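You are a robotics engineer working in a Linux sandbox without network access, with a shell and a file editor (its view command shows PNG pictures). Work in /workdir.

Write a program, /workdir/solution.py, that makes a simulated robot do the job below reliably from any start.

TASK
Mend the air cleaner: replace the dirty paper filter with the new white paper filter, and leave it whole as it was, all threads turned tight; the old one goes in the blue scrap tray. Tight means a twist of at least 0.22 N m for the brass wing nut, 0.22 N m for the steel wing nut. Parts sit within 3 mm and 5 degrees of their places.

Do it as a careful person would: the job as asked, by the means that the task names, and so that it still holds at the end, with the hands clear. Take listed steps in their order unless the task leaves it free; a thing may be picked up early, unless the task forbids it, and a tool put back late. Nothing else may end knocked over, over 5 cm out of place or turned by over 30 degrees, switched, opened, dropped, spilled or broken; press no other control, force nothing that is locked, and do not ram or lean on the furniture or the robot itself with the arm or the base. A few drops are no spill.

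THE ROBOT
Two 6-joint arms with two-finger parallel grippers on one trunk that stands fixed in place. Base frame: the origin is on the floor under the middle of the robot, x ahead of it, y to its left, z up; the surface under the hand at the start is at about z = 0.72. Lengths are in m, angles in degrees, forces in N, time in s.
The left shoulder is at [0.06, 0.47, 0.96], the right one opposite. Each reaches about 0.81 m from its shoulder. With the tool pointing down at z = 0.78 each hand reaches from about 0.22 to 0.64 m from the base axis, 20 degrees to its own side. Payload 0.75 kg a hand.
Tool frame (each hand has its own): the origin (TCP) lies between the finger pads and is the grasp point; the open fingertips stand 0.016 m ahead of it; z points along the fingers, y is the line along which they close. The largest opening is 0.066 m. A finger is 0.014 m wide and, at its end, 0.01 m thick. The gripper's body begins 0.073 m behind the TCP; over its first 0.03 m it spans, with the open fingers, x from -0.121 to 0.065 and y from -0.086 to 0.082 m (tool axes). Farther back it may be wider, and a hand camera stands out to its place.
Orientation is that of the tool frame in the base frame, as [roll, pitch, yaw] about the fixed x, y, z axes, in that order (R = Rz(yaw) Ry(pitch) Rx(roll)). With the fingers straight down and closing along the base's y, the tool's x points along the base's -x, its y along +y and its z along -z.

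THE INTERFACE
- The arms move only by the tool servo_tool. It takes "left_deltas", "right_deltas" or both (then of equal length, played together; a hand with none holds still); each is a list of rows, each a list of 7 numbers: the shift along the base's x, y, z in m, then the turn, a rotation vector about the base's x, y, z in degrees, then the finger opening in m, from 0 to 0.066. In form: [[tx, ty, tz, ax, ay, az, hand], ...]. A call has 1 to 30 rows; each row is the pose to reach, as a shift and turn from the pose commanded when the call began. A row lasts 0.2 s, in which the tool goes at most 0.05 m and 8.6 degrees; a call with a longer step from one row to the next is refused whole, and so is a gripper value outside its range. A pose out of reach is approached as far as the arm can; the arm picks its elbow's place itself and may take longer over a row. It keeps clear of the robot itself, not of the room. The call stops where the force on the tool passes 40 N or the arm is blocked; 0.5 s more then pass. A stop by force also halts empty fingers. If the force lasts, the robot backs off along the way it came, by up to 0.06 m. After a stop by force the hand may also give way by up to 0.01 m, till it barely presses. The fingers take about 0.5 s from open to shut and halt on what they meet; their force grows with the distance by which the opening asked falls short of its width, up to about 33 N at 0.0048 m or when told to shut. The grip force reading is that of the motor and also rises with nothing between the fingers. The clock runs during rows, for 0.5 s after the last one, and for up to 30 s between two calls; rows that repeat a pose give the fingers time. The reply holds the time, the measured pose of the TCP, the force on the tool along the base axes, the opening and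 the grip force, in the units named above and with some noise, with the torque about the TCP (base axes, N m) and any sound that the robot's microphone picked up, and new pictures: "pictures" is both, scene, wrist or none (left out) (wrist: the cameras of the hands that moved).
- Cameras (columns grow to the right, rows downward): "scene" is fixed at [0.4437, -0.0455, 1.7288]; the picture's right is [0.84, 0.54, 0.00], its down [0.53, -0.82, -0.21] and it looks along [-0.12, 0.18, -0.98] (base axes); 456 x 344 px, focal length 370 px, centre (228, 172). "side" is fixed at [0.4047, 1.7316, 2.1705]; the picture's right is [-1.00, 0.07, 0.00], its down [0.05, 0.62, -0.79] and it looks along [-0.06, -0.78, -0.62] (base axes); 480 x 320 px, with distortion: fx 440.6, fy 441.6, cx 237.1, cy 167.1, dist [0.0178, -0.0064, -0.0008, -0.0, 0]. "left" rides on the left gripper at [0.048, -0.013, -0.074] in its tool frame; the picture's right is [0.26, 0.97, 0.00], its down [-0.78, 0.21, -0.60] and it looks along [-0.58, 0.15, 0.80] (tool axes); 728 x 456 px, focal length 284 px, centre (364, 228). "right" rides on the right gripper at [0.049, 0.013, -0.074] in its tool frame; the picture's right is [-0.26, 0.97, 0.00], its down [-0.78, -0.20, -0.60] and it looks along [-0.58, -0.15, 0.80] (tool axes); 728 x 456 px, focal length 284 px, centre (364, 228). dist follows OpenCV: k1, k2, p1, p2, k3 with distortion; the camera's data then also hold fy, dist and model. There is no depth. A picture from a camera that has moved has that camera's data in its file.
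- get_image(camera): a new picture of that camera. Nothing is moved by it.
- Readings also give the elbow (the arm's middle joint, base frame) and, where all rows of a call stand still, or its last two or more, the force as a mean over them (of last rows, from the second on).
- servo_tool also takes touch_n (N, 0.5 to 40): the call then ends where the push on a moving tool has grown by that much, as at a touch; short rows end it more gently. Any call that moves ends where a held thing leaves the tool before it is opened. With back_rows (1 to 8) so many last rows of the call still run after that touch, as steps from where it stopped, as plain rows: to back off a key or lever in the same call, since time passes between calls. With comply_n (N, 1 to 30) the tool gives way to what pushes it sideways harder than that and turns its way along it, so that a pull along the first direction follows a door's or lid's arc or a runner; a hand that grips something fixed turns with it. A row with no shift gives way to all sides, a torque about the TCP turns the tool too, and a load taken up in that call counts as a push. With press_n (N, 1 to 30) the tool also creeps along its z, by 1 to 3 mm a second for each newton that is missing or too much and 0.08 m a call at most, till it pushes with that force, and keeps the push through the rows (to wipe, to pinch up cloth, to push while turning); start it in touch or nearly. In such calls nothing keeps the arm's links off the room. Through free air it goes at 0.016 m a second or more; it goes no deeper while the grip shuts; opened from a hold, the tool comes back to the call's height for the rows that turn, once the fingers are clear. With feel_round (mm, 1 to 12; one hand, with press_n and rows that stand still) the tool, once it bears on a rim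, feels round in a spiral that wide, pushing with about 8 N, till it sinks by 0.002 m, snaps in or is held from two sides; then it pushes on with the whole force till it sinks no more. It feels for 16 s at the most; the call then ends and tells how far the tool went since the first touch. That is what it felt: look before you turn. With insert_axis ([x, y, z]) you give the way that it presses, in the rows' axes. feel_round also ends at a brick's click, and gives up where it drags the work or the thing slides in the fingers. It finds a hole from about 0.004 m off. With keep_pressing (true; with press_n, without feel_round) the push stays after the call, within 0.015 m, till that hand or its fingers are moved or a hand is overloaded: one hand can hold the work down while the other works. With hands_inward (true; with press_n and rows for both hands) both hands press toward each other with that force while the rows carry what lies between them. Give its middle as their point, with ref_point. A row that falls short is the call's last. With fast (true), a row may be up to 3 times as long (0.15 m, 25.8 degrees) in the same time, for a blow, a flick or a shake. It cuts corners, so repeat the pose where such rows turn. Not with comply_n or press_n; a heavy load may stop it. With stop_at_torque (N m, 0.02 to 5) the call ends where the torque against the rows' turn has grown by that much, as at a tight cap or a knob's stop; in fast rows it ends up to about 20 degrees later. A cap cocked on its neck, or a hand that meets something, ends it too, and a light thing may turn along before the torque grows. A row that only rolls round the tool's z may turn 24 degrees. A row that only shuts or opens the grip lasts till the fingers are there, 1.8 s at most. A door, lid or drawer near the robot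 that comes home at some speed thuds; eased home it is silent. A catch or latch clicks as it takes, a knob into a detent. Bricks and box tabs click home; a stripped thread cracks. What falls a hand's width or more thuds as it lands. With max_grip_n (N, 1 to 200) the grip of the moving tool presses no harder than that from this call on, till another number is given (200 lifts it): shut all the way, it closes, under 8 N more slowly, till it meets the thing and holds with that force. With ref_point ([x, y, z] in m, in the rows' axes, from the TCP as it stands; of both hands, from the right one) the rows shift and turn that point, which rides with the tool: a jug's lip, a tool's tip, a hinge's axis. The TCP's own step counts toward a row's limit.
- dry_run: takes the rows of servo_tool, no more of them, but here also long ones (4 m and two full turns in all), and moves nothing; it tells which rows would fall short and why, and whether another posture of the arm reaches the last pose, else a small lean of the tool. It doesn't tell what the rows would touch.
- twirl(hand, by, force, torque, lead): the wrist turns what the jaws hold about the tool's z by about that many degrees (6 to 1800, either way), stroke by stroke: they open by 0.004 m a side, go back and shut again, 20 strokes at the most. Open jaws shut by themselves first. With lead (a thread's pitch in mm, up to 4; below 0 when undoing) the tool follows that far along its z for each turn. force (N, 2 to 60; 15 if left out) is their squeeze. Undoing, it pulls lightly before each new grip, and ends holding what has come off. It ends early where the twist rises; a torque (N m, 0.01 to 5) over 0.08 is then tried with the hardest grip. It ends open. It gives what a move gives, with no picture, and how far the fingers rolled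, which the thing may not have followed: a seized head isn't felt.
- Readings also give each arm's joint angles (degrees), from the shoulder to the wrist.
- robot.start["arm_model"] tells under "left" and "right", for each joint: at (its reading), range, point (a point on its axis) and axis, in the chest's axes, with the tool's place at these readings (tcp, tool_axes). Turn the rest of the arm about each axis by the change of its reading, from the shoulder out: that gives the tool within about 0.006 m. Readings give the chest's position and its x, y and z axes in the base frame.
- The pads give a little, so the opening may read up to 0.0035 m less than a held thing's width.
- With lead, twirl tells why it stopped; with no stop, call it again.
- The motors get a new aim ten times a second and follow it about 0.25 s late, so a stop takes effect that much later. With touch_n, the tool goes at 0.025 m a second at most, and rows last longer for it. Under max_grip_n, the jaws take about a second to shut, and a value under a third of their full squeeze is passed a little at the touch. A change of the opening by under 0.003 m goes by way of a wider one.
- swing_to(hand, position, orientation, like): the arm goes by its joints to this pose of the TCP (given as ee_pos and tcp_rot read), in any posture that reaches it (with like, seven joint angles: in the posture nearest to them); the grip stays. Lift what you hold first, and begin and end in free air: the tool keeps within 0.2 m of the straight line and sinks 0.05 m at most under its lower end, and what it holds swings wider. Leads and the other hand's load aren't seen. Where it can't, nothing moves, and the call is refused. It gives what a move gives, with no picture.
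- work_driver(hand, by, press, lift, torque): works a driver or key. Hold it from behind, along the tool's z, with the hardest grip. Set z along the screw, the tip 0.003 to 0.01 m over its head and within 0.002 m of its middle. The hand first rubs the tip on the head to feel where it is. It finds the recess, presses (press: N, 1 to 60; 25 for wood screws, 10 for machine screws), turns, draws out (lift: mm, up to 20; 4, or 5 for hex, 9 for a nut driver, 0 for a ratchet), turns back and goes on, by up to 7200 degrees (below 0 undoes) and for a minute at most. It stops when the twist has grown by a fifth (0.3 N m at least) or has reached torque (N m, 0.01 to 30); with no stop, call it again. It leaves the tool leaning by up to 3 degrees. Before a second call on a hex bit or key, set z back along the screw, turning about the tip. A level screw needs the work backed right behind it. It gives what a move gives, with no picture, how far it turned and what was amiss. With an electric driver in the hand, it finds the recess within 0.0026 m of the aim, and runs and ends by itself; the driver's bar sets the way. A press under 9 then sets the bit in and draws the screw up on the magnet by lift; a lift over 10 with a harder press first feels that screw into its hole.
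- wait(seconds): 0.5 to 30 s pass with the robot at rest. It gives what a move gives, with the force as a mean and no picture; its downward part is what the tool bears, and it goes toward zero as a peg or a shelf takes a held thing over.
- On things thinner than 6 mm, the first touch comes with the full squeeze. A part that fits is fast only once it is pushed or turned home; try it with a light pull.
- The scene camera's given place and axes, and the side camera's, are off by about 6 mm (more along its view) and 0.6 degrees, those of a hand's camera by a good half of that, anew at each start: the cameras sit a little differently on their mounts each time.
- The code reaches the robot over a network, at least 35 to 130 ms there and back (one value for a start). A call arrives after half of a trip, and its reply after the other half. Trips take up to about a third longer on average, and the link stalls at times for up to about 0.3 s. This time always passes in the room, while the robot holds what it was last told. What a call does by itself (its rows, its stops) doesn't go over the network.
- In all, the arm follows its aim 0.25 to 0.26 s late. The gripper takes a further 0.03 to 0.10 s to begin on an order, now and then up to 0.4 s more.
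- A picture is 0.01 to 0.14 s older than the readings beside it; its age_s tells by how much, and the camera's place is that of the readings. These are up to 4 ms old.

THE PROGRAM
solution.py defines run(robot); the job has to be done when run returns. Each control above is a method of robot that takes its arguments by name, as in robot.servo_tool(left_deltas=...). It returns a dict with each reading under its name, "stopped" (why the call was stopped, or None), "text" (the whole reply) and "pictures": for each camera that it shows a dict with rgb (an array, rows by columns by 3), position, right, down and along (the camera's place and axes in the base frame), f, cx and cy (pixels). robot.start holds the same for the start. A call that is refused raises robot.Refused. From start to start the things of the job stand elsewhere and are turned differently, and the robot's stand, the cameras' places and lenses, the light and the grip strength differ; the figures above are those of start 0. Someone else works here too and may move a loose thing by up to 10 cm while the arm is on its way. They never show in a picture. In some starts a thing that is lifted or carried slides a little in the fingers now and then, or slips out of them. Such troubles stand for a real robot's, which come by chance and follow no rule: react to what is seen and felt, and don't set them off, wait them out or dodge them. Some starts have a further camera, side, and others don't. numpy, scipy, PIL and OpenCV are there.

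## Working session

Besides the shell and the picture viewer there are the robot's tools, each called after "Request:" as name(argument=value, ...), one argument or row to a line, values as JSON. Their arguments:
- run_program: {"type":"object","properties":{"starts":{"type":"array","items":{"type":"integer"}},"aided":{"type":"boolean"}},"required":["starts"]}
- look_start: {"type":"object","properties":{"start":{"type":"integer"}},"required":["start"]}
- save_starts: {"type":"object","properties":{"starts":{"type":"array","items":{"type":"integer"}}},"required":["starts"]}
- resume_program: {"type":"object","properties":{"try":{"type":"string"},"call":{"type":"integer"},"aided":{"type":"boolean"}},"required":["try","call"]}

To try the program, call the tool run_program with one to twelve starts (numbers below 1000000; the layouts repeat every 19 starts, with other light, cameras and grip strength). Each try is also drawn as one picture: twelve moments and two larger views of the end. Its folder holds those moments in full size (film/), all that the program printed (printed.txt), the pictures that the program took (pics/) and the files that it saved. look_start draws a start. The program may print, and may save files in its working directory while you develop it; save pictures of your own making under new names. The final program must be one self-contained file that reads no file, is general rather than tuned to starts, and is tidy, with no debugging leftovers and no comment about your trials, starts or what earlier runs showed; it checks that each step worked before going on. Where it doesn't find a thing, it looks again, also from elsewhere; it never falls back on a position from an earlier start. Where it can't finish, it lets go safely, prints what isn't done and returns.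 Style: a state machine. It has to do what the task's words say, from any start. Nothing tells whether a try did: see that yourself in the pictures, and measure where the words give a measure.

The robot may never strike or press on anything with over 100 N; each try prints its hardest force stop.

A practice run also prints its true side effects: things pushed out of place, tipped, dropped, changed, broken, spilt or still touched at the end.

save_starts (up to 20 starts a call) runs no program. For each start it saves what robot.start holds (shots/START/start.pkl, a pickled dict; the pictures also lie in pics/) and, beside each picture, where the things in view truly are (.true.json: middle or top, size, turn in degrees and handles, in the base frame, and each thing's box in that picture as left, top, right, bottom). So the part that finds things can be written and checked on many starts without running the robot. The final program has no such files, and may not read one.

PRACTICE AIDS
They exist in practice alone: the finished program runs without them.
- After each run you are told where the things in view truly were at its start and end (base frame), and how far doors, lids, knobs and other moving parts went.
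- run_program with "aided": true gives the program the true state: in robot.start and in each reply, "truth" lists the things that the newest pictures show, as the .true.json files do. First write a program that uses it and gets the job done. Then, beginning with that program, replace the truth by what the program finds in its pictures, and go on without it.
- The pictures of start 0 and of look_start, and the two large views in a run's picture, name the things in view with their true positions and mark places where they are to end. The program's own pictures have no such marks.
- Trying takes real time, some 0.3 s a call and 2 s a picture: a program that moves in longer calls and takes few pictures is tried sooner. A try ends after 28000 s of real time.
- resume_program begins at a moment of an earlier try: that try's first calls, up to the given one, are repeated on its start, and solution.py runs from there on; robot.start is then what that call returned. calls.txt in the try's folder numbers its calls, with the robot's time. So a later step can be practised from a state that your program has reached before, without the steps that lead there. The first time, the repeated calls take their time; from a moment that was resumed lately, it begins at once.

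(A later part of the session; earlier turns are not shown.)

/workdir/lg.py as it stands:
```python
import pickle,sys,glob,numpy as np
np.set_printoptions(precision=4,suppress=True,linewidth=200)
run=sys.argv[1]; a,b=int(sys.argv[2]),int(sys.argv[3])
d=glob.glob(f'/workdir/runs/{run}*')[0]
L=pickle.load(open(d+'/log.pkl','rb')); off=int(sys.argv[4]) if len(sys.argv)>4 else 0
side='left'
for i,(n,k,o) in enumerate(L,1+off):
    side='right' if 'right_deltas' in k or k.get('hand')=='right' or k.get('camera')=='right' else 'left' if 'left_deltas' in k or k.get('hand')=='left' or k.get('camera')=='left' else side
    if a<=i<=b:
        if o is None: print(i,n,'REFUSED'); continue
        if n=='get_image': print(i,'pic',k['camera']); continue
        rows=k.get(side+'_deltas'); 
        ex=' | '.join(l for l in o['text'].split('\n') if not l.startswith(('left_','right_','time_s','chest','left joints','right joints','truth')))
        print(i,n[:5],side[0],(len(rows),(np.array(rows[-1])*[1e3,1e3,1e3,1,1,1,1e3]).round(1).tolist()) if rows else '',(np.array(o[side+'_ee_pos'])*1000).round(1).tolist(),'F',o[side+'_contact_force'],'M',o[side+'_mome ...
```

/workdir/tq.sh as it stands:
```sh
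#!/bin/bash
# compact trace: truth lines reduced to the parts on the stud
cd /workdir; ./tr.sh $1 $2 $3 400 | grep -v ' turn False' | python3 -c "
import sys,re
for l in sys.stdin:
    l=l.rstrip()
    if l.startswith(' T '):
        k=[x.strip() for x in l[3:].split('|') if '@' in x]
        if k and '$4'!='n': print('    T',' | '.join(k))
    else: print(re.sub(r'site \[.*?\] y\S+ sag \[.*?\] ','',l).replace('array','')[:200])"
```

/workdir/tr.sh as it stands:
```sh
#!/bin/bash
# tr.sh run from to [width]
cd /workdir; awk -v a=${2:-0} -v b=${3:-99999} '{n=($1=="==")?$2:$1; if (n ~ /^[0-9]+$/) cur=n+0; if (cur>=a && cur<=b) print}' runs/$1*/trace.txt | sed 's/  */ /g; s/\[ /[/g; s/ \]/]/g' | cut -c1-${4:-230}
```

View /workdir/runs/030_start32/film.png

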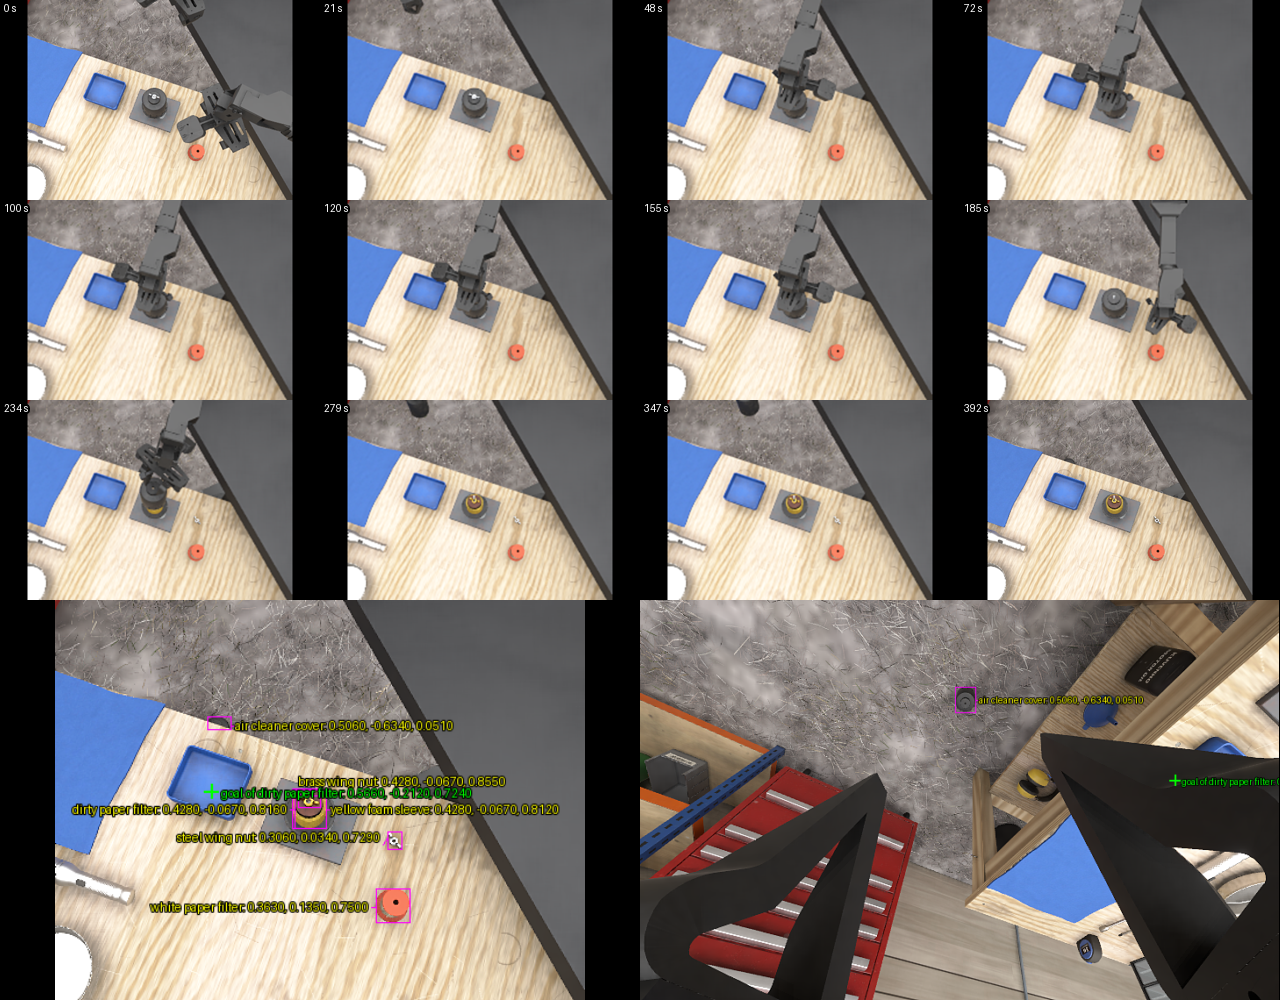

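```bash
cd /workdir && (dmesg 2>/dev/null | tail -5); cat /sys/fs/cgroup/memory.events /sys/fs/cgroup/memory.peak /sys/fs/cgroup/memory.max 2>/dev/null; free -m; ls runs/030_start34; tail -3 runs/030_start34/calls.txt | cut -c1-200; cat runs/030_start34/printed.txt; for s in 32 33 25 36 28; do grep "^==" runs/030_start$s/trace.txt | tail -1; done; ls -la --time-style=full-iso runs/030_start*/solution.py runs/030_start*/film.png | cut -c30-
```

```text
               total        used        free      shared  buff/cache   available
Mem:            3987         326        3178          13         706        3660
Swap:              0           0           0
calls.txt
ck_0_SURVEY.pkl
ck_12_CHOOSE.pkl
ck_12_GRASP.pkl
film
film.png
log.pkl
pics
printed.txt
solution.py
trace.txt
views.pkl
16 46.3 s get_image
17 50.4 s servo_tool
18 50.5 s get_image
== 235 LEAVE cover sim 382 real 764
== 832 LEAVE  sim 1374 real 2596
== 698 LEAVE steel wing nut sim 1232 real 2097
== 861 LEAVE cover sim 1325 real 2423
== 691 LEAVE cover sim 1220 real 2125
032 1970-01-01 00:00:00.000000000 +0000 runs/030_start25/film.png
556 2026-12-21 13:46:46.121467968 +0000 runs/030_start25/solution.py
317 1970-01-01 00:00:00.000000000 +0000 runs/030_start28/film.png
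556 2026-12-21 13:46:01.939534857 +0000 runs/030_start28/solution.py
434 1970-01-01 00:00:00.000000000 +0000 runs/030_start32/film.png
556 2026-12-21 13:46:02.050789466 +0000 runs/030_start32/solution.py
095 1970-01-01 00:00:00.000000000 +0000 runs/030_start33/film.png
556 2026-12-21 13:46:01.819220083 +0000 runs/030_start33/solution.py
399 1970-01-01 00:00:00.000000000 +0000 runs/030_start34/film.png
556 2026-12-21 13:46:01.633299824 +0000 runs/030_start34/solution.py
297 1970-01-01 00:00:00.000000000 +0000 runs/030_start36/film.png
556 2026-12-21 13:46:43.935919335 +0000 runs/030_start36/solution.py
```

```bash
cd /workdir && ./tq.sh 030_start36 55 75 | cut -c1-190; python3 lg.py 030_start36 56 64 | cut -c1-200; ./tq.sh 030_start36 590 660 | cut -c1-190
```

```text
 60 grip (0.046,) w 0.0463 f 0.1
 61 trim 1 rounds left [5.5 0.1 2.3]
UNSCREW: the steel wing nut has slipped out of the fingers
== 61 RECOVER steel wing nut sim 158 real 319
 63 grip (0.046,) w 0.0463 f 0.0
== 64 SURVEY steel wing nut sim 162 real 323
 69 inspect ok cover[-0. -0.1 66.2] steel[-1.2 0.9 172.5] 0.85 0.91 c0.91 s0.96
    T steel@[0 0] z174 t0 y35.0 | cover@[0 0] z66 t0
 69 bears steel wing nut True s0.95
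== 69 CHOOSE steel wing nut sim 169 real 335
 plan right lean -4 take 53 None leave 53 [0.52 -0.11 0.72]
== 69 GRASP steel wing nut sim 169 real 335
 71 inspect ok cover[-0.1 0.1 66.3] steel[-0. 0.3 173.4] 0.9 1.0 c0.94 s0.87
    T steel@[0 0] z174 t0 y35.0 | cover@[0 0] z66 t0
 73 inspect ok cover[-0. 0.1 66.3] steel[-0. 0.3 173.5] 0.94 1.0 c0.92 s0.87
    T steel@[0 0] z174 t0 y35.0 | cover@[0 0] z66 t0
 75 inspect ok cover[-0.2 -0.3 66.4] steel[0. 0.2 173.8] 0.93 1.0 c0.89 s0.93
    T steel@[0 0] z174 t0 y35.0 | cover@[0 0] z66 t0
56 servo l (9, [0.0, 0.0, 0.0, -14.7, 11.6, 179.0, 0.0]) [406.4, -1.5, 915.1] F [1.5, -1.2, 2.1] M 0.0 w 0.0129 32.5 t 146.1 
57 servo l (13, [0.1, 0.1, -1.5, 14.7, -11.6, -179.0, 0.0]) [406.5, -2.1, 912.5] F [-3.7, 5.9, 0.1] M -0.03 w 0.013 33.0 t 150.2 
58 servo l (9, [0.0, 0.0, 0.0, -14.7, 11.6, 179.0, 0.0]) [406.3, -1.9, 912.8] F [0.0, 0.0, 1.7] M 0.01 w 0.0129 33.2 t 152.6 
59 servo l (13, [0.0, -0.1, 0.0, 14.7, -11.6, -179.0, 0.0]) [406.2, -1.6, 917.9] F [0.0, 0.4, 2.2] M 0.03 w 0.0031 33.4 t 156.2 
60 servo l (2, [0.0, 0.0, 0.0, 0.0, 0.0, 0.0, 46.0]) [407.1, -2.6, 917.9] F [5.6, -8.4, 4.3] M 0.03 w 0.0463 0.1 t 157.4 
61 servo l (2, [-2.5, 3.5, -13.0, 1.8, 1.3, 0.0, 46.0]) [404.6, 0.5, 909.8] F [-3.8, 6.0, 0.9] M -0.01 w 0.0463 0.1 t 158.3 
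62 servo l (1, [0.9, -1.3, 11.4, -1.0, -0.7, -0.1, 46.0]) [404.2, 1.0, 910.4] F [-6.3, 10.0, -2.3] M 0.04 w 0.0463 0.1 t 159.2 
63 servo l (2, [0.0, 0.0, 0.0, 0.0, 0.0, 0.0, 46.0]) [404.4, 0.7, 910.4] F [3.0, -2.4, -0.4] M -0.01 w 0.0463 0.0 t 160.2 
64 servo l (6, [-0.8, 2.0, 45.4, -3.8, -3.0, -0.3, 46.0]) [404.3, 0.1, 942.1] F [8.0, -11.2, -1.4] M 0.01 w 0.0463 0.2 t 162.0 
 591 inspect None new f[-1.1 -0.8 61.4] brass[0. 0.1 126.] foam [-1.7 -1.1 67.5] HELD [0.7 -1. 206.5] tilt [-0.1 0.] hold [-32.6 0.5 101.1] H0.96/1 0.0 0.0 0.0 0.0 0.0 0.0 0.0 0.0 0.0
    T cover@[0 2] z205 t0 | white@[0 0] z66 t0
 597 slide True off [-0.6 -0.1 -1.6] F [11.8, 16.0, 2.0] h 153.4
 598 inspect ok new f[-1.1 -0.8 61.4] brass[0. 0.1 126.] foam [-1.7 -1.1 67.5] HELD [3.3 -1.3 152.4] tilt [-0.3 0.1] hold [-32.6 0.4 101.1] H0.95/1 0.5 0.67 0.38 0.67 n0.0! b0.0! f0.0!
    T cover@[0 3] z152 t0 | white@[0 0] z66 t0
 603 slide True off [-0.6 -0.6 -4.7] F [2.6, 1.7, 3.9] h 120.3
 604 inspect ok new f[-1.1 -0.8 61.4] brass[0. 0.1 126.] foam [-1.7 -1.1 67.5] HELD [8.3 -1.5 119.6] tilt [-2.8 0.4] hold [-32.6 0.5 101.1] H0.94/1 0.33 0.42 0.33 .. 14 .. 0.54 0.62 n0.0! b0
    T cover@[0 5] z119 t0 | foam@[-1 2] z70 t0 | white@[0 0] z66 t0
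 607 slide True off [0.5 -2.8 -5.2] F [2.7, 1.0, 4.8] h 98.7
 608 inspect ok new f[-1.1 -0.8 61.4] brass[0. 0.1 126.] foam [-1.7 -1.1 67.5] HELD [5. 2.5 95.2] tilt [-0.7 0.4] hold [-33. 0.1 101.1] H0.94/1 0.5 0.64 0.57 0.64 n0.0! b0.0! f0.0!
    T cover@[1 8] z97 t2 | foam@[0 2] z70 t0 | white@[0 0] z66 t0
 610 inspect ok new f[-1.1 -0.8 61.4] brass[0. 0.1 126.] foam [-1.7 -1.1 67.5] HELD [6.9 5.7 93.7] tilt [-1.2 -0.2] hold [-33.2 0.2 101.] H0.93/1 0.75 0.67 0.67 0.67 n0.0! b0.0! f0.0!
    T cover@[1 8] z96 t2 | foam@[0 2] z70 t0 | white@[0 0] z66 t0
 620 trim 10 rounds left [0.3 4.8 0.9]
 621 dip F [-0.5, -11.3, 10.3] h 93.4 at [2.5 4. 178.3]
 623 inspect None new f[-1.1 -0.8 61.4] brass[0. 0.1 126.] foam [-1.7 -1.1 67.5] HELD [7.7 3. 97.6] tilt [-3.9 -1.] hold [-35.2 6.1 101.6] H0.94/2 0.46 0.46 0.5 0.0 0.53 0.0 0.58 0.0 0.38
    T cover@[-2 10] z101 t1 | foam@[-1 1] z70 t1 | white@[0 0] z66 t0
 633 trim 10 rounds left [4.3 4.5 0.1]
 634 dip F [-4.3, -17.0, 5.6] h 91.8 at [1.8 3.2 176.7]
 636 slide False off [11.5 -3.4 15.1] F [3.3, -2.8, 17.3] h 91.3
PUT_ON: the cover does not go down to its seat
== 636 RECOVER cover sim 1050 real 1860
== 636 PUT_ON cover sim 1050 real 1860
 638 inspect None new f[-1.1 -0.8 61.4] brass[0. 0.1 126.] foam [-1.7 -1.1 67.5] HELD [90.6 56.4 208.7] tilt [-2.4 4.8] hold [-44.5 5.7 97.8] H0.91/24 0.36 0.42 0.27 0.48 0.39 0.5 0.44 0.74 
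    T foam@[0 -1] z70 t0 | white@[-1 0] z66 t0
PUT_ON: the cleaner is not where it was
== 639 RECOVER cover sim 1053 real 1899
== 639 SET_DOWN cover sim 1053 real 1899
 641 hold [-44.5 5.6 97.9] ax [26.2 -3.3] w 0.0394 H0.93/2 T cover [551 -220] z52 t3 | base [0.408, -0.001] y60.0
 645 slide True off [-0.2 2. -0.7] F [2.1, 1.4, 3.4] h 8.3
 651 slide False off [1.5 2.4 21.] F [0.1, -0.8, 9.9] h -1.9
 653 grip (0.066,) w 0.0659 f 0.1
 655 bench (([548.4, -225.4, 713.4]), 0) 0.74 0.25 0.4 T cover [551 -214] z0 t0 | base [0.408, -0.001] y60.0
== 655 CHOOSE cover sim 1084 real 1930
 plan right lean 20 take -179 [0.554 -0.2284 0.72] leave -179 [0.55 -0.23 0.72]
== 655 SURVEY cover sim 1084 real 1930
 660 inspect ok new f[0.6 -0.4 64.8] brass[0.5 -0.1 126.6] foam [0.5 0.4 67.2] 0.69 0.8 0.78 0.76 n0.91 b0.9 f0.97
    T brass@[0 0] z126 t0 y-11.0 | foam@[0 -1] z70 t0 | white@[-1 0] z66 t0
```

```bash
cd /workdir; wc -l src/*.py; cat src/a_base.py src/b_view.py
```

```text
   80 src/a_base.py
  303 src/b_view.py
   52 src/c_fingers.py
  184 src/d_things.py
  249 src/f_arm.py
   94 src/g_eye.py
  166 src/h_world.py
   95 src/i_plan.py
  484 src/j_job.py
 1707 total
import copy
from collections import Counter
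from contextlib import suppress
from dataclasses import dataclass
from enum import Enum, auto

import cv2
import numpy as np
from scipy.spatial.transform import Rotation

UP = np.array([0.0, 0.0, 1.0])


# ---------------------------------------------------------------- geometry

def turn(vector):
    """Rotation matrix of a rotation vector in radians."""
    return cv2.Rodrigues(np.asarray(vector, float))[0]


def turn_vector(matrix):
    return Rotation.from_matrix(matrix).as_rotvec()


def about_z(degrees):
    return turn(UP * np.radians(degrees))


def about_y(degrees):
    return turn([0, np.radians(degrees), 0])


def unit(v):
    return v / np.maximum(np.linalg.norm(v, axis=-1, keepdims=True), 1e-12)


def wrap(angle, period=360.0):
    return (angle + period / 2) % period - period / 2


def bearing(v):
    return float(np.degrees(np.arctan2(v[1], v[0])))


def angle_between(a, b):
    return float(np.degrees(np.arccos(np.clip(unit(a) @ unit(b), -1, 1))))


def tilt_onto(a, b):
    """The smallest rotation that takes direction a to direction b."""
    return turn(unit(np.cross(a, b)) * np.radians(angle_between(a, b)))


class Pose:
    def __init__(self, pos=(0, 0, 0), rot=None):
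        self.pos = np.array(pos, float)
        self.rot = np.eye(3) if rot is None else np.array(rot, float)

    def __matmul__(self, other):
        return Pose(self.at(other.pos), self.rot @ other.rot)

    def at(self, points):
        return np.asarray(points, float) @ self.rot.T + self.pos

    def inverse(self):
        return Pose(-self.pos @ self.rot, self.rot.T)

    def shifted(self, step):
        return Pose(self.pos + step, self.rot)

    def turned(self, rot, pivot):
        return Pose(pivot + rot @ (self.pos - pivot), rot @ self.rot)

    @property
    def axis(self):
        return self.rot[:, 2]

    @property
    def yaw(self):
        return bearing(self.rot[:, 0])


# ---------------------------------------------------------------- pictures

SKIN = 0.0002


class View:
    """A picture with its camera's pose. `blind` marks the pixels covered by the robot's own fingers,
    and `screen` is whatever else is known to stand in the way."""

    def __init__(self, picture):
        self.rgb = np.ascontiguousarray(picture["rgb"][:, :, :3]).astype(np.uint8)
        axes = np.array([picture["right"], picture["down"], picture["along"]], float).T
        self.camera = Pose(picture["position"], Rotation.from_matrix(axes).as_matrix())
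        self.focal = np.array([picture["f"], picture.get("fy", picture["f"])], float)
        self.centre = np.array([picture["cx"], picture["cy"]], float) - 0.5
        self.soft = cv2.GaussianBlur(self.rgb.astype(np.float32), (0, 0), 0.7)
        self.blind = np.zeros(self.rgb.shape[:2], np.uint8)
        self.screen = Shape()
        self._slopes = {}

    def behind(self, shape, pose):
        view = copy.copy(self)
        view.screen = self.screen + shape.placed(pose)
        return view

    def project(self, points):
        local = (points - self.camera.pos) @ self.camera.rot
        return local[..., :2] / np.maximum(local[..., 2:], 1e-3) * self.focal + self.centre

    def clear(self, pixels, margin=3):
        rows, cols = self.blind.shape
        x, y = np.round(pixels[..., 0]).astype(int), np.round(pixels[..., 1]).astype(int)
        inside = (x >= margin) & (x < cols - margin) & (y >= margin) & (y < rows - margin)
        return inside & (self.blind[np.clip(y, 0, rows - 1), np.clip(x, 0, cols - 1)] == 0)

    def sample(self, pixels, image=None):
        """Values at a two-dimensional array of pixels."""
        return np.concatenate([cv2.remap(self.soft if image is None else image, rows.astype(np.float32), None,
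                                         cv2.INTER_LINEAR, borderMode=cv2.BORDER_REPLICATE)
                               for rows in np.array_split(pixels, len(pixels) // 30000 + 1)])

    def share(self, points, colour):
        """For sets of points (sets, points, 3), the share of those in view that have a colour."""
        pixels = self.project(points)
        seen = self.clear(pixels, 0) & ~self.screen.hides(points.reshape(-1, 3), self.camera.pos).reshape(len(points), -1)
        return (colour(*np.moveaxis(self.sample(pixels), -1, 0)) & seen).sum(1) / np.maximum(seen.sum(1), 3)

    def edge_field(self, blur):
        """Edge directions as doubled-angle vectors, of length near 1 at any clear edge."""
        if blur not in self._slopes:
            tone = cv2.GaussianBlur(np.log(self.soft + 30), (0, 0), 0.6)
            gx, gy = (cv2.Sobel(tone, cv2.CV_32F, *d, scale=1 / 8) for d in ((1, 0), (0, 1)))
            field = np.dstack([(gx * gx - gy * gy).mean(2), 2 * (gx * gy).mean(2)])
            size = np.linalg.norm(field, axis=2, keepdims=True)
            field = field / (size + 0.06 ** 2) * (self.blind == 0)[:, :, None]
            self._slopes[blur] = cv2.GaussianBlur(field.astype(np.float32), (0, 0), blur)
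        return self._slopes[blur]


class Tube:
    """An upright cylinder, with a bore if one is given. `shows` names the edges that stand out."""

    def __init__(self, radius, low, high, bore=0.0, shows="top foot sides bore"):
        self.radius, self.low, self.high, self.bore, self.shows = radius, low, high, bore, shows.split()

    def edges(self, eye):
        """Points on the edges as seen from the eye, and the edges' directions."""
        rings = {"top": (self.radius, self.high), "foot": (self.radius, self.low),
                 "bore": (self.bore, self.high), "depth": (self.bore, self.low)}
        found = [circle(*rings[name]) for name in self.shows if name in rings and rings[name][0] > 0]
        distance = np.hypot(*eye[:2])
        if "sides" in self.shows and distance > 1.1 * self.radius:
            for side in (-1, 1):
                angle = np.arctan2(eye[1], eye[0]) + side * np.arccos(self.radius / distance)
                foot = self.radius * np.array([np.cos(angle), np.sin(angle), 0])
                found.append(line(foot + UP * self.low, foot + UP * self.high))
        return found

    def hides(self, points, eye):
        ray = eye - points
        rise = np.where(np.abs(ray[:, 2]) < 1e-9, 1e-9, ray[:, 2])
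        ends = np.sort(np.clip((np.array([[self.low + SKIN], [self.high - SKIN]]) - points[:, 2]) / rise, 0, 1), axis=0)
        nearest = -(points[:, :2] * ray[:, :2]).sum(1) / np.maximum((ray[:, :2] ** 2).sum(1), 1e-12)
        shares = np.vstack([ends, np.clip(nearest, *ends)])
        gaps = np.linalg.norm(points[:, :2] + shares[:, :, None] * ray[:, :2], axis=2)
        margin = np.where(shares * np.linalg.norm(ray, axis=1) > 0.012, 0.0008, -SKIN)
        in_bore = np.all(gaps[:2] < self.bore - margin[:2], axis=0) & (self.bore > 0)
        return (ends[1] > ends[0]) & (gaps[2] < self.radius + margin[2]) & ~in_bore


class Dome:
    """A rounded shoulder, given as rings of (radius, height). Only its outline stands out."""

    def __init__(self, *rings):
        self.radii, self.heights = np.array(rings).T

    def edges(self, eye):
        out, along = circle(1.0, 0)
        widest = np.argmax((self.radii - (out @ eye)[:, None]) / np.maximum(eye[2] - self.heights, 1e-3), axis=1)
        return [(out * self.radii[widest, None] + UP * self.heights[widest, None], along)]

    def hides(self, points, eye):
        return np.any([Tube(radius - 2 * SKIN, self.heights[0], height).hides(points, eye)
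                       for radius, height in zip(self.radii[1:], self.heights[1:])], axis=0)


class Slab:
    """A convex polygon, its corners in counter-clockwise order, drawn out between two heights."""

    def __init__(self, corners, low, high):
        corners = np.asarray(corners, float)
        self.bottom, self.top = (np.column_stack([corners, np.full(len(corners), z)]) for z in (low, high))
        self.normals = np.vstack([unit(np.cross(np.roll(self.top, -1, 0) - self.top, UP)), UP, -UP])
        self.offsets = np.r_[(self.normals[:-2] * self.top).sum(1), high, -low]

    def edges(self, eye):
        """Points on the slab's outline as seen from the eye, and the outline's directions."""
        *sides, top, bottom = self.normals @ eye > self.offsets
        found = []
        for i, side in enumerate(sides):
            for face, corners in ((top, self.top), (bottom, self.bottom)):
                if face != side:
                    found.append(line(corners[i], corners[(i + 1) % len(sides)]))
            if side != sides[i - 1]:
                found.append(line(self.bottom[i], self.top[i]))
        return found

    def hides(self, points, eye):
        outside = points @ self.normals.T - self.offsets + SKIN
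        leaving = (eye - points) @ self.normals.T
        shares = -outside / np.where(np.abs(leaving) < 1e-12, 1e-12, leaving)
        return np.where(leaving < 0, shares, 0).max(1).clip(0) < np.where(leaving >= 0, shares, 1).min(1)


def line(a, b, count=None):
    count = count or int(np.clip(np.linalg.norm(b - a) / 0.0017, 2, 14))
    return a + (b - a) * ((np.arange(count) + 0.5) / count)[:, None], np.tile(unit(b - a), (count, 1))


def circle(radius, z, count=None):
    count = count or (16 if radius < 0.0055 else 32 if radius < 0.015 else 64)
    angles = np.linspace(0, 2 * np.pi, count, endpoint=False)
    out = np.column_stack([np.cos(angles), np.sin(angles), 0 * angles])
    return out * radius + UP * z, np.cross(UP, out)


class Shape:
    """Named solids, each with its pose, that may hide each other."""

    def __init__(self, *pieces):
        self.pieces = [(name, solid, pose[0] if pose else Pose()) for name, solid, *pose in pieces]

    def __add__(self, other):
        return Shape(*self.pieces, *other.pieces)

    def placed(self, pose):
        return Shape(*[(name, solid, pose @ own) for name, solid, own in self.pieces])

    @property
    def names(self):
        return [name for name, _, _ in self.pieces]

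    def edges(self, eye, names=None):
        found = [(pose.at(points), along @ pose.rot.T)
                 for name, solid, pose in self.pieces if names is None or name in names
                 for points, along in solid.edges(pose.inverse().at(eye))]
        return [np.concatenate(column) for column in zip(*found)]

    def hides(self, points, eye):
        hidden = np.zeros(len(points), bool)
        for _, solid, pose in self.pieces:
            hidden |= solid.hides(pose.inverse().at(points), pose.inverse().at(eye))
        return hidden


def trace(view, shape, pose, parts=None):
    """A shape's visible edge points in the base frame, and their directions."""
    eye = pose.inverse().at(view.camera.pos)
    points, along = shape.edges(eye, parts)
    keep = ~shape.hides(points, eye) & ~view.screen.hides(pose.at(points), view.camera.pos)
    return pose.at(points[keep]), along[keep] @ pose.rot.T


def picture_normals(view, points, along):
    pixels = view.project(points)
    tangent = unit(view.project(points + along * 1e-4) - pixels)
    return pixels, tangent[..., ::-1] * [1, -1]


def nearest_edges(view, pixels, normals, reach):
    """For each pixel, the distance along its normal to the best edge, and that edge's clearness."""
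    t = np.arange(-reach - 1, reach + 1.01, 0.5)
    line = pixels[:, None] + t[None, :, None] * normals[:, None]
    side = (normals[:, ::-1] * [1, -1])[:, None]
    profile = sum(view.sample(line + side * s) for s in (-1.2, 0, 1.2)) / 3
    slope = np.linalg.norm(profile[:, 2:] - profile[:, :-2], axis=2)
    before, here, after = slope[:, :-2], slope[:, 1:-1], slope[:, 2:]
    strength = here / (profile[:, 2:-2].mean(2) + 30)
    score = ((here >= before) & (here > after) & view.clear(line[:, 2:-2], 1)) * strength / (strength + 0.1)
    k = np.argmax(score * np.exp(-0.5 * (t[2:-2] / (0.8 * reach)) ** 2), axis=1)
    pick = np.arange(len(k)), k
    bend = np.minimum(before[pick] - 2 * here[pick] + after[pick], -1e-6)
    offset = t[2:-2][k] + 0.5 * np.clip(0.5 * (before[pick] - after[pick]) / bend, -1, 1)
    return offset, np.clip(score[pick] * 3 - 0.25, 0, 1)


def fit(view, shape, pose, pivot, shift_sd, turn_sd, reaches=(5, 3, 2, 2), parts=None, prior=None):
    """Moves a shape onto the picture's edges. The spreads (m, degrees; one value or one for each of
    the shape's own axes) say how far it may stray from the prior pose. Returns the pose and its
    support: the share of its points that lie on an edge."""
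    prior = prior or pose
    spread = np.r_[np.broadcast_to(shift_sd, 3), np.radians(np.broadcast_to(turn_sd, 3))] + 1e-7
    support = 0.0
    for reach in reaches:
        points, along = trace(view, shape, pose, parts)
        pixels, normals = picture_normals(view, points, along)
        seen = view.clear(pixels)
        if seen.sum() < 6:
            return pose, 0.0
        points, pixels, normals = points[seen], pixels[seen], normals[seen]
        offset, clearness = nearest_edges(view, pixels, normals, reach)
        arm = points - pose.at(pivot)
        motions = list(prior.rot.T) + [np.cross(axis, arm) for axis in prior.rot.T]
        slopes = np.column_stack([((view.project(points + m * 1e-5) - pixels) * normals).sum(1) * 1e5
                                  for m in motions])
        strayed = np.r_[(pose.at(pivot) - prior.at(pivot)) @ prior.rot,
                        turn_vector(pose.rot @ prior.rot.T) @ prior.rot]
        step = np.zeros(6)
        for width in np.geomspace(reach, max(0.6, reach / 4), 5):
            weight = clearness / (1 + ((offset - slopes @ step) / width) ** 2) ** 2
            step = np.linalg.solve((slopes.T * weight) @ slopes + np.diag(spread ** -2.0),
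                                   (slopes.T * weight) @ offset - strayed / spread ** 2)
        pose = pose.turned(turn(prior.rot @ step[3:]), pose.at(pivot)).shifted(prior.rot @ step[:3])
        support = float(np.mean((np.abs(offset - slopes @ step) < 1.0) & (clearness > 0.2)))
    return pose, support


def best_of(fits, enough=0.88):
    """The best of a series of (pose, support), which is broken off at one that is good enough."""
    best = None, 0.0
    for pose, support in fits:
        if support > best[1]:
            best = pose, support
        if support > enough:
            break
    return best


def agreement(view, points, along, blur):
    """How well sets of edge points (sets, points, 3) lie along the picture's edges, one score a set."""
    pixels, normals = picture_normals(view, points, along)
    doubled = np.stack([normals[..., 0] ** 2 - normals[..., 1] ** 2, 2 * normals[..., 0] * normals[..., 1]], -1)
    return ((view.sample(pixels, view.edge_field(blur)) * doubled).sum(-1) * view.clear(pixels, 0)).mean(1)


def grid(*axes):
    return np.stack(np.meshgrid(*axes, indexing="ij"), -1).reshape(-1, len(axes))


def span(half, step):
    count = int(np.ceil(half / step))
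    return np.arange(-count, count + 1) * step


def best_shifts(view, shape, pose, shifts, parts=None, blur=1.5):
    """The shape at each of the shifts, best first, with its score."""
    points, along = trace(view, shape, pose, parts)
    if len(points) == 0:
        return shifts, np.zeros(len(shifts))
    scores = agreement(view, points[None] + shifts[:, None], along[None], blur)
    order = np.argsort(-scores)
    return shifts[order], scores[order]


def likely_poses(view, shape, pose, shifts, apart, parts=None, count=3):
    """The few shifts of a pose in which a shape lies best on the picture's edges, some way apart."""
    ranked = best_shifts(view, shape, pose, shifts, parts)[0]
    for _ in range(count):
        if len(ranked):
            yield pose.shifted(ranked[0])
            ranked = ranked[np.linalg.norm(ranked - ranked[0], axis=1) > apart]


def sight_shifts(view, point, across, depth, depth_step=0.004):
    """A grid of shifts across and along the line of sight to a point, about two pixels apart."""
    sight = point - view.camera.pos
    step = 2.0 * np.linalg.norm(sight) / view.focal[0]
    axes = tilt_onto(view.camera.axis, sight) @ view.camera.rot
    return grid(span(across, step), span(across, step), span(depth, depth_step)) @ axes.T


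def best_turn(view, shape, pose, pivot, degrees, parts, blur=1.5):
    """The pose, turned about the pivot by up to so many degrees, in which the parts fit best."""
    points, along = trace(view, shape, pose, parts)
    if len(points) == 0:
        return pose
    centre = pose.at(pivot)
    vectors = np.radians(grid(span(degrees, 0.7), span(degrees, 0.7), span(degrees, 1.5))) @ pose.rot.T
    turns = Rotation.from_rotvec(vectors).as_matrix().transpose(0, 2, 1)
    scores = agreement(view, (points - centre) @ turns + centre, along @ turns, blur)
    return pose.turned(turns[np.argmax(scores)].T, centre)
```

```bash
cd /workdir; cat src/c_fingers.py src/d_things.py
```

```text
# ---------------------------------------------------------------- the robot's own fingers

TIP_Z = 0.0163
TIP_NEAR_X, TIP_FAR_X = 0.0072, -0.0026


class Fingers:
    """The fingers' edges that a hand camera sees."""

    def __init__(self, opening):
        self.opening = opening

    def edges(self, eye):
        found = []
        for side in (-1, 1):
            near = np.array([TIP_NEAR_X, side * self.opening / 2, TIP_Z])
            far = np.array([TIP_FAR_X, side * self.opening / 2, TIP_Z])
            found.append(line(0.9 * near + 0.1 * far, 0.1 * near + 0.9 * far, 8))
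            back = np.array([-0.361, side * 0.1, -1])
            found.append(line(far + back * 0.002, far + back * 0.04, 16))
            near, back = near + [0, side * 0.0021, 0], np.array([0.2045, side * 0.429, -1])
            found.append(line(near + back * 0.002, near + back * 0.028, 16))
        return found

    def hides(self, points, eye):
        return np.zeros(len(points), bool)


def finger_mask(view, tool, opening):
    """The pixels that the fingers cover, with a small margin."""
    mask = np.zeros(view.blind.shape, np.uint8)
    for side in (-1, 1):
        corners = np.array([[TIP_NEAR_X, 0, TIP_Z], [TIP_FAR_X, 0, TIP_Z], [TIP_NEAR_X, 0.0021, TIP_Z],
                            [-0.0315, 0.008, -0.064], [0.012, 0, -0.02], [0.0146, 0.0176, -0.02],
                            [0.022, 0.004, -0.025], [0.024, 0.035, -0.032], [0.02, 0.06, -0.05],
                            [0.01, 0.0, -0.06], [0.0, 0.06, -0.06]])
        pixels = view.project(tool.at((corners + [0, opening / 2, 0]) * [1, side, 1]))
        for piece in (pixels[[0, 1, 2, 3, 4, 5, 9]], pixels[3:]):
            cv2.fillConvexPoly(mask, cv2.convexHull(np.clip(piece, -4000, 4000).astype(np.int32)), 1)
    return cv2.dilate(mask, np.ones((5, 5), np.uint8))


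def find_fingers(view, tool, opening):
    """Where the fingers show in a hand camera's picture, as the pose of the tool; None if unclear."""
    shape = Shape(("fingers", Fingers(opening)))
    shifts, _ = best_shifts(view, shape, tool, sight_shifts(view, tool.at([0, 0, 0.012]), 0.012, 0.018, 0.0015),
                            blur=1.0)
    eye = tool.inverse().at(view.camera.pos)
    pose, support = fit(view, shape, tool.shifted(shifts[0]), eye, 0.005, 0.3)
    return pose if support > 0.7 else None


# ---------------------------------------------------------------- the things of the job

BENCH_Z = 0.72
STUD_TOP = 0.181


def wooden(r, g, b):
    return (r > 110) & (r > 0.99 * g) & (r < 1.35 * g) & (r > 1.04 * b) & (g > 0.98 * b) & (g < 1.65 * b)


def grey(r, g, b):
    return np.maximum(r, b) < 1.35 * np.minimum(g, np.minimum(r, b)) + 8


def dark(r, g, b):
    return grey(r, g, b) & (g < 150)


def blue(r, g, b):
    return (b > 1.25 * r + 8) & (b > 1.1 * g)


def orange(r, g, b):
    return (r > 1.5 * g) & (r > 1.6 * b) & (r > 120)


def rusty(r, g, b):
    return (r > 1.18 * g) & (g < 1.3 * b) & (r < 2 * g)


def yellow(r, g, b):
    return (g > 1.4 * b) & (r < 1.5 * g)


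@dataclass(eq=False)
class Thing:
    """What a thing looks like. Its origin is the middle of its underside."""
    name: str
    shape: Shape
    radius: float
    height: float
    rings: list  # the solids that look the same however it is turned
    paints: list  # (radius, height, colour, least share) of circles of known colour on or round it
    is_round: bool = True

    def painted(self, view, pose, shifts, count=None):
        """For each shift of the pose, whether the (first so many) colours are right, and by how much."""
        shares = np.array([view.share(pose.at(circle(radius, z, 16)[0]) + shifts[:, None], colour) - least
                           for radius, z, colour, least in self.paints[:count]])
        return shares.min(0) >= 0, shares.mean(0)


@dataclass(eq=False)
class Part(Thing):
    """A loose part of the cleaner. `seat` and `gate` are heights of its origin over the bench."""
    seat: float = 0.0  # where it belongs
    gate: float = 0.0  # where it first fits closely on its way down
    mouth: float = 0.0  # the height on the part of the opening that fits there
    play: float = 0.0  # how far off the middle that opening may be
    pad: float = 0.0  # the height on the part at which the finger pads take it
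    width: float = 0.0
    opening: float = 0.066
    squeeze: float = 200.0
    pitch: float = 0.0
    travel: float = 0.0  # the length of thread between resting on the stud and tight


def oblong(x, y):
    return np.array([[1, 1], [-1, 1], [-1, -1], [1, -1]]) * [x, y]


def wing_nut(radius, height, bore):
    wing = Slab([(0.0074, 0.0026), (0.0148, 0.0052), (0.0187, 0.0121), (0.0167, 0.0174), (0.0094, 0.0168),
                 (0.0055, 0.009)], -0.0018, 0.0018)
    upright = turn([np.pi / 2, 0, 0])
    return Shape(("boss", Tube(radius, 0, height, bore)), ("wings", wing, Pose(rot=upright)),
                 ("wings", wing, Pose(rot=about_z(180) @ upright)))


def paper_filter(name, colour):
    shape = Shape(("sole", Tube(0.029, 0, 0.004, shows="top foot")),
                  ("pleats", Tube(0.0213, 0.004, 0.058, shows="sides")),
                  ("cap", Tube(0.0227, 0.058, 0.06, 0.0046, "top bore")))
    return Part(name, shape, 0.029, 0.06, ["cap"], [(0.014, 0.06, colour, 0.6)],
                seat=0.066, gate=0.124, mouth=0.057, play=0.0024, pad=0.054, width=0.0445, squeeze=16)


BASE = Thing(
    "air cleaner", Shape(("plate", Slab(oblong(0.08, 0.06), 0, 0.0124)),
                         ("flange", Tube(0.0451, 0.062, 0.07, 0.0411, "top bore")),
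                         ("floor", Tube(0.0445, 0.062, 0.066, shows="")),
                         ("spigot", Tube(0.011, 0.066, 0.074, shows="top foot")),
                         ("stud", Tube(0.0039, 0.074, 0.137, shows="sides")),
                         ("stud", Tube(0.0029, 0.137, 0.1798, shows="sides")),
                         ("tip", Tube(0.0019, 0.1798, STUD_TOP, shows="top"))),
    0.046, STUD_TOP, ["flange", "tip"], [(0.043, 0.07, grey, 0.5), (0.115, 0, wooden, 0.3)], is_round=False)
TRAY = Thing(
    "scrap tray", Shape(("walls", Slab(oblong(0.064, 0.054), 0, 0.03))),
    0.075, 0.03, [], [(0.045, 0.02, blue, 0.75), (0.095, 0, wooden, 0.4)], is_round=False)
COVER = Part(
    "cover", Shape(("skirt", Tube(0.0398, 0, 0.08, shows="sides")),
                   ("skirt", Dome((0.0398, 0), (0.0397, 0.08), (0.0365, 0.0873))),
                   ("lid", Tube(0.0365, 0.08, 0.0873, shows="top")),
                   ("knob", Tube(0.0199, 0.0896, 0.1014, shows="top foot sides")),
                   ("hole", Tube(0.01, 0.1, 0.102, 0.0038, "bore"))),
    0.04, 0.102, ["lid", "knob"], [(0.029, 0.088, dark, 0.7)],
    seat=0.066, gate=0.096, mouth=0.085, play=0.0018, pad=0.1, width=0.0394)
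SLEEVE = Part(
    "foam sleeve", Shape(("foam", Tube(0.0289, 0, 0.044, 0.0236, "top foot sides bore depth"))),
    0.029, 0.044, ["foam"], [(0.0263, 0.044, yellow, 0.6)],
    seat=0.07, gate=0.126, play=0.0009, pad=0.036, width=0.057, squeeze=14)
STEEL_NUT = Part(
    "steel wing nut", wing_nut(0.0071, 0.0086, 0.0033), 0.019, 0.018, ["boss"],
    [(0.0052, 0.0086, grey, 0.4), (0.026, 0, wooden, 0.2)], is_round=False,
    seat=0.168, gate=STUD_TOP, play=0.0013, pad=0.0115, width=0.013, opening=0.046, pitch=0.001, travel=0.007)
BRASS_NUT = Part(
    "brass wing nut", wing_nut(0.0079, 0.0092, 0.0043), 0.019, 0.018, ["boss"],
    [(0.0061, 0.0092, yellow, 0.4), (0.026, 0, wooden, 0.2)], is_round=False,
    seat=0.126, gate=STUD_TOP, play=0.0022, pad=0.0115, width=0.0147, opening=0.046, pitch=0.00125, travel=0.0078)
OLD_FILTER = paper_filter("dirty filter", rusty)
NEW_FILTER = paper_filter("new filter", orange)


def best_yaw(view, shape, pose, shifts, parts=None, step=10):
    """The pose, shifted and turned about its own axis, in which a shape lies best on the picture's edges."""
    tries = []
    for yaw in np.arange(-90, 90, step):
        turned = pose @ Pose(rot=about_z(yaw))
        ranked, scores = best_shifts(view, shape, turned, shifts, parts)
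        tries.append((scores[0], turned.shifted(ranked[0])))
    return max(tries, key=lambda entry: entry[0])[1]


def find_standing(view, thing, guess, reach, sink=0.003):
    """Looks for a thing that stands within reach of a guess, its height known to within `sink`.
    Returns its pose, or None."""
    top = np.array([0, 0, thing.height])
    step = 1.5 * np.linalg.norm(guess.at(top) - view.camera.pos) / view.focal[0]
    shifts = grid(span(reach, step), span(reach, step), [0]) @ guess.rot.T
    shifts = shifts[view.clear(view.project(guess.at(top) + shifts))]
    if len(shifts) == 0:
        return None
    right, scores = thing.painted(view, guess, shifts)
    shifts, scores = shifts[right], 0.3 * scores[right]
    if thing.rings and len(shifts):
        points, along = thing.shape.edges(UP, thing.rings)
        scores += agreement(view, guess.at(points) + shifts[:, None], along[None] @ guess.rot.T, 1.5)
    found = []
    while len(shifts) and len(found) < 6:
        pose = guess.shifted(shifts[np.argmax(scores)])
        others = np.linalg.norm(shifts - shifts[np.argmax(scores)], axis=1) > 0.6 * thing.radius
        shifts, scores = shifts[others], scores[others]
        near = sight_shifts(view, pose.at(top), (2 if thing.rings else 5) * step, 2 * sink, max(sink, 0.003))
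        if thing.is_round:
            pose = pose.shifted(best_shifts(view, thing.shape, pose, near)[0][0])
        else:
            pose = best_yaw(view, thing.shape, pose, near)
        pose, support = fit(view, thing.shape, pose, top, (0.01, 0.01, sink), (1.2, 1.2, 8), reaches=(3, 3, 2, 2))
        found.append((support * thing.painted(view, pose, np.zeros((1, 3)))[0][0], pose))
        if found[-1][0] > 0.8:
            break
    support, pose = max(found, key=lambda entry: entry[0], default=(0, None))
    return pose if support > 0.6 else None


def find_tray(view, guess, reach):
    """Where the tray is within reach of a guess, told from where its blue ends; None if it isn't there."""
    shifts, rim = grid(span(reach, 0.002), span(reach, 0.002), [0]), TRAY.shape.edges(UP)[0]
    inside, outside = (view.share(guess.at(rim * [size, size, 1]) + shifts[:, None], blue) for size in (0.92, 1.12))
    scores = inside - outside
    return guess.shifted(shifts[scores > scores.max() - 0.03].mean(0)) if scores.max() > 0.8 else None


def locate(view, shape, guess, pivot, across, tilt, parts=None, rings=None):
    """Fits of a shape that is at most `across` m and `tilt` degrees from a guess, the likeliest first. Given rings
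    round the pivot, it finds those first and then swings the rest into place."""
    near = sight_shifts(view, guess.at(pivot), across, min(across, 0.03), max(0.002, across / 6))
    for pose in likely_poses(view, shape, guess, near, across / 3, rings or parts):
        if rings:
            pose, _ = fit(view, shape, pose, pivot, 0.01, 0.01, (4, 3), rings)
            pose = best_turn(view, shape, pose, pivot, tilt, parts)
        yield fit(view, shape, pose, pivot, across / 2, (tilt / 2, tilt / 2, 5), (4, 3, 2, 2), parts, prior=guess)
```

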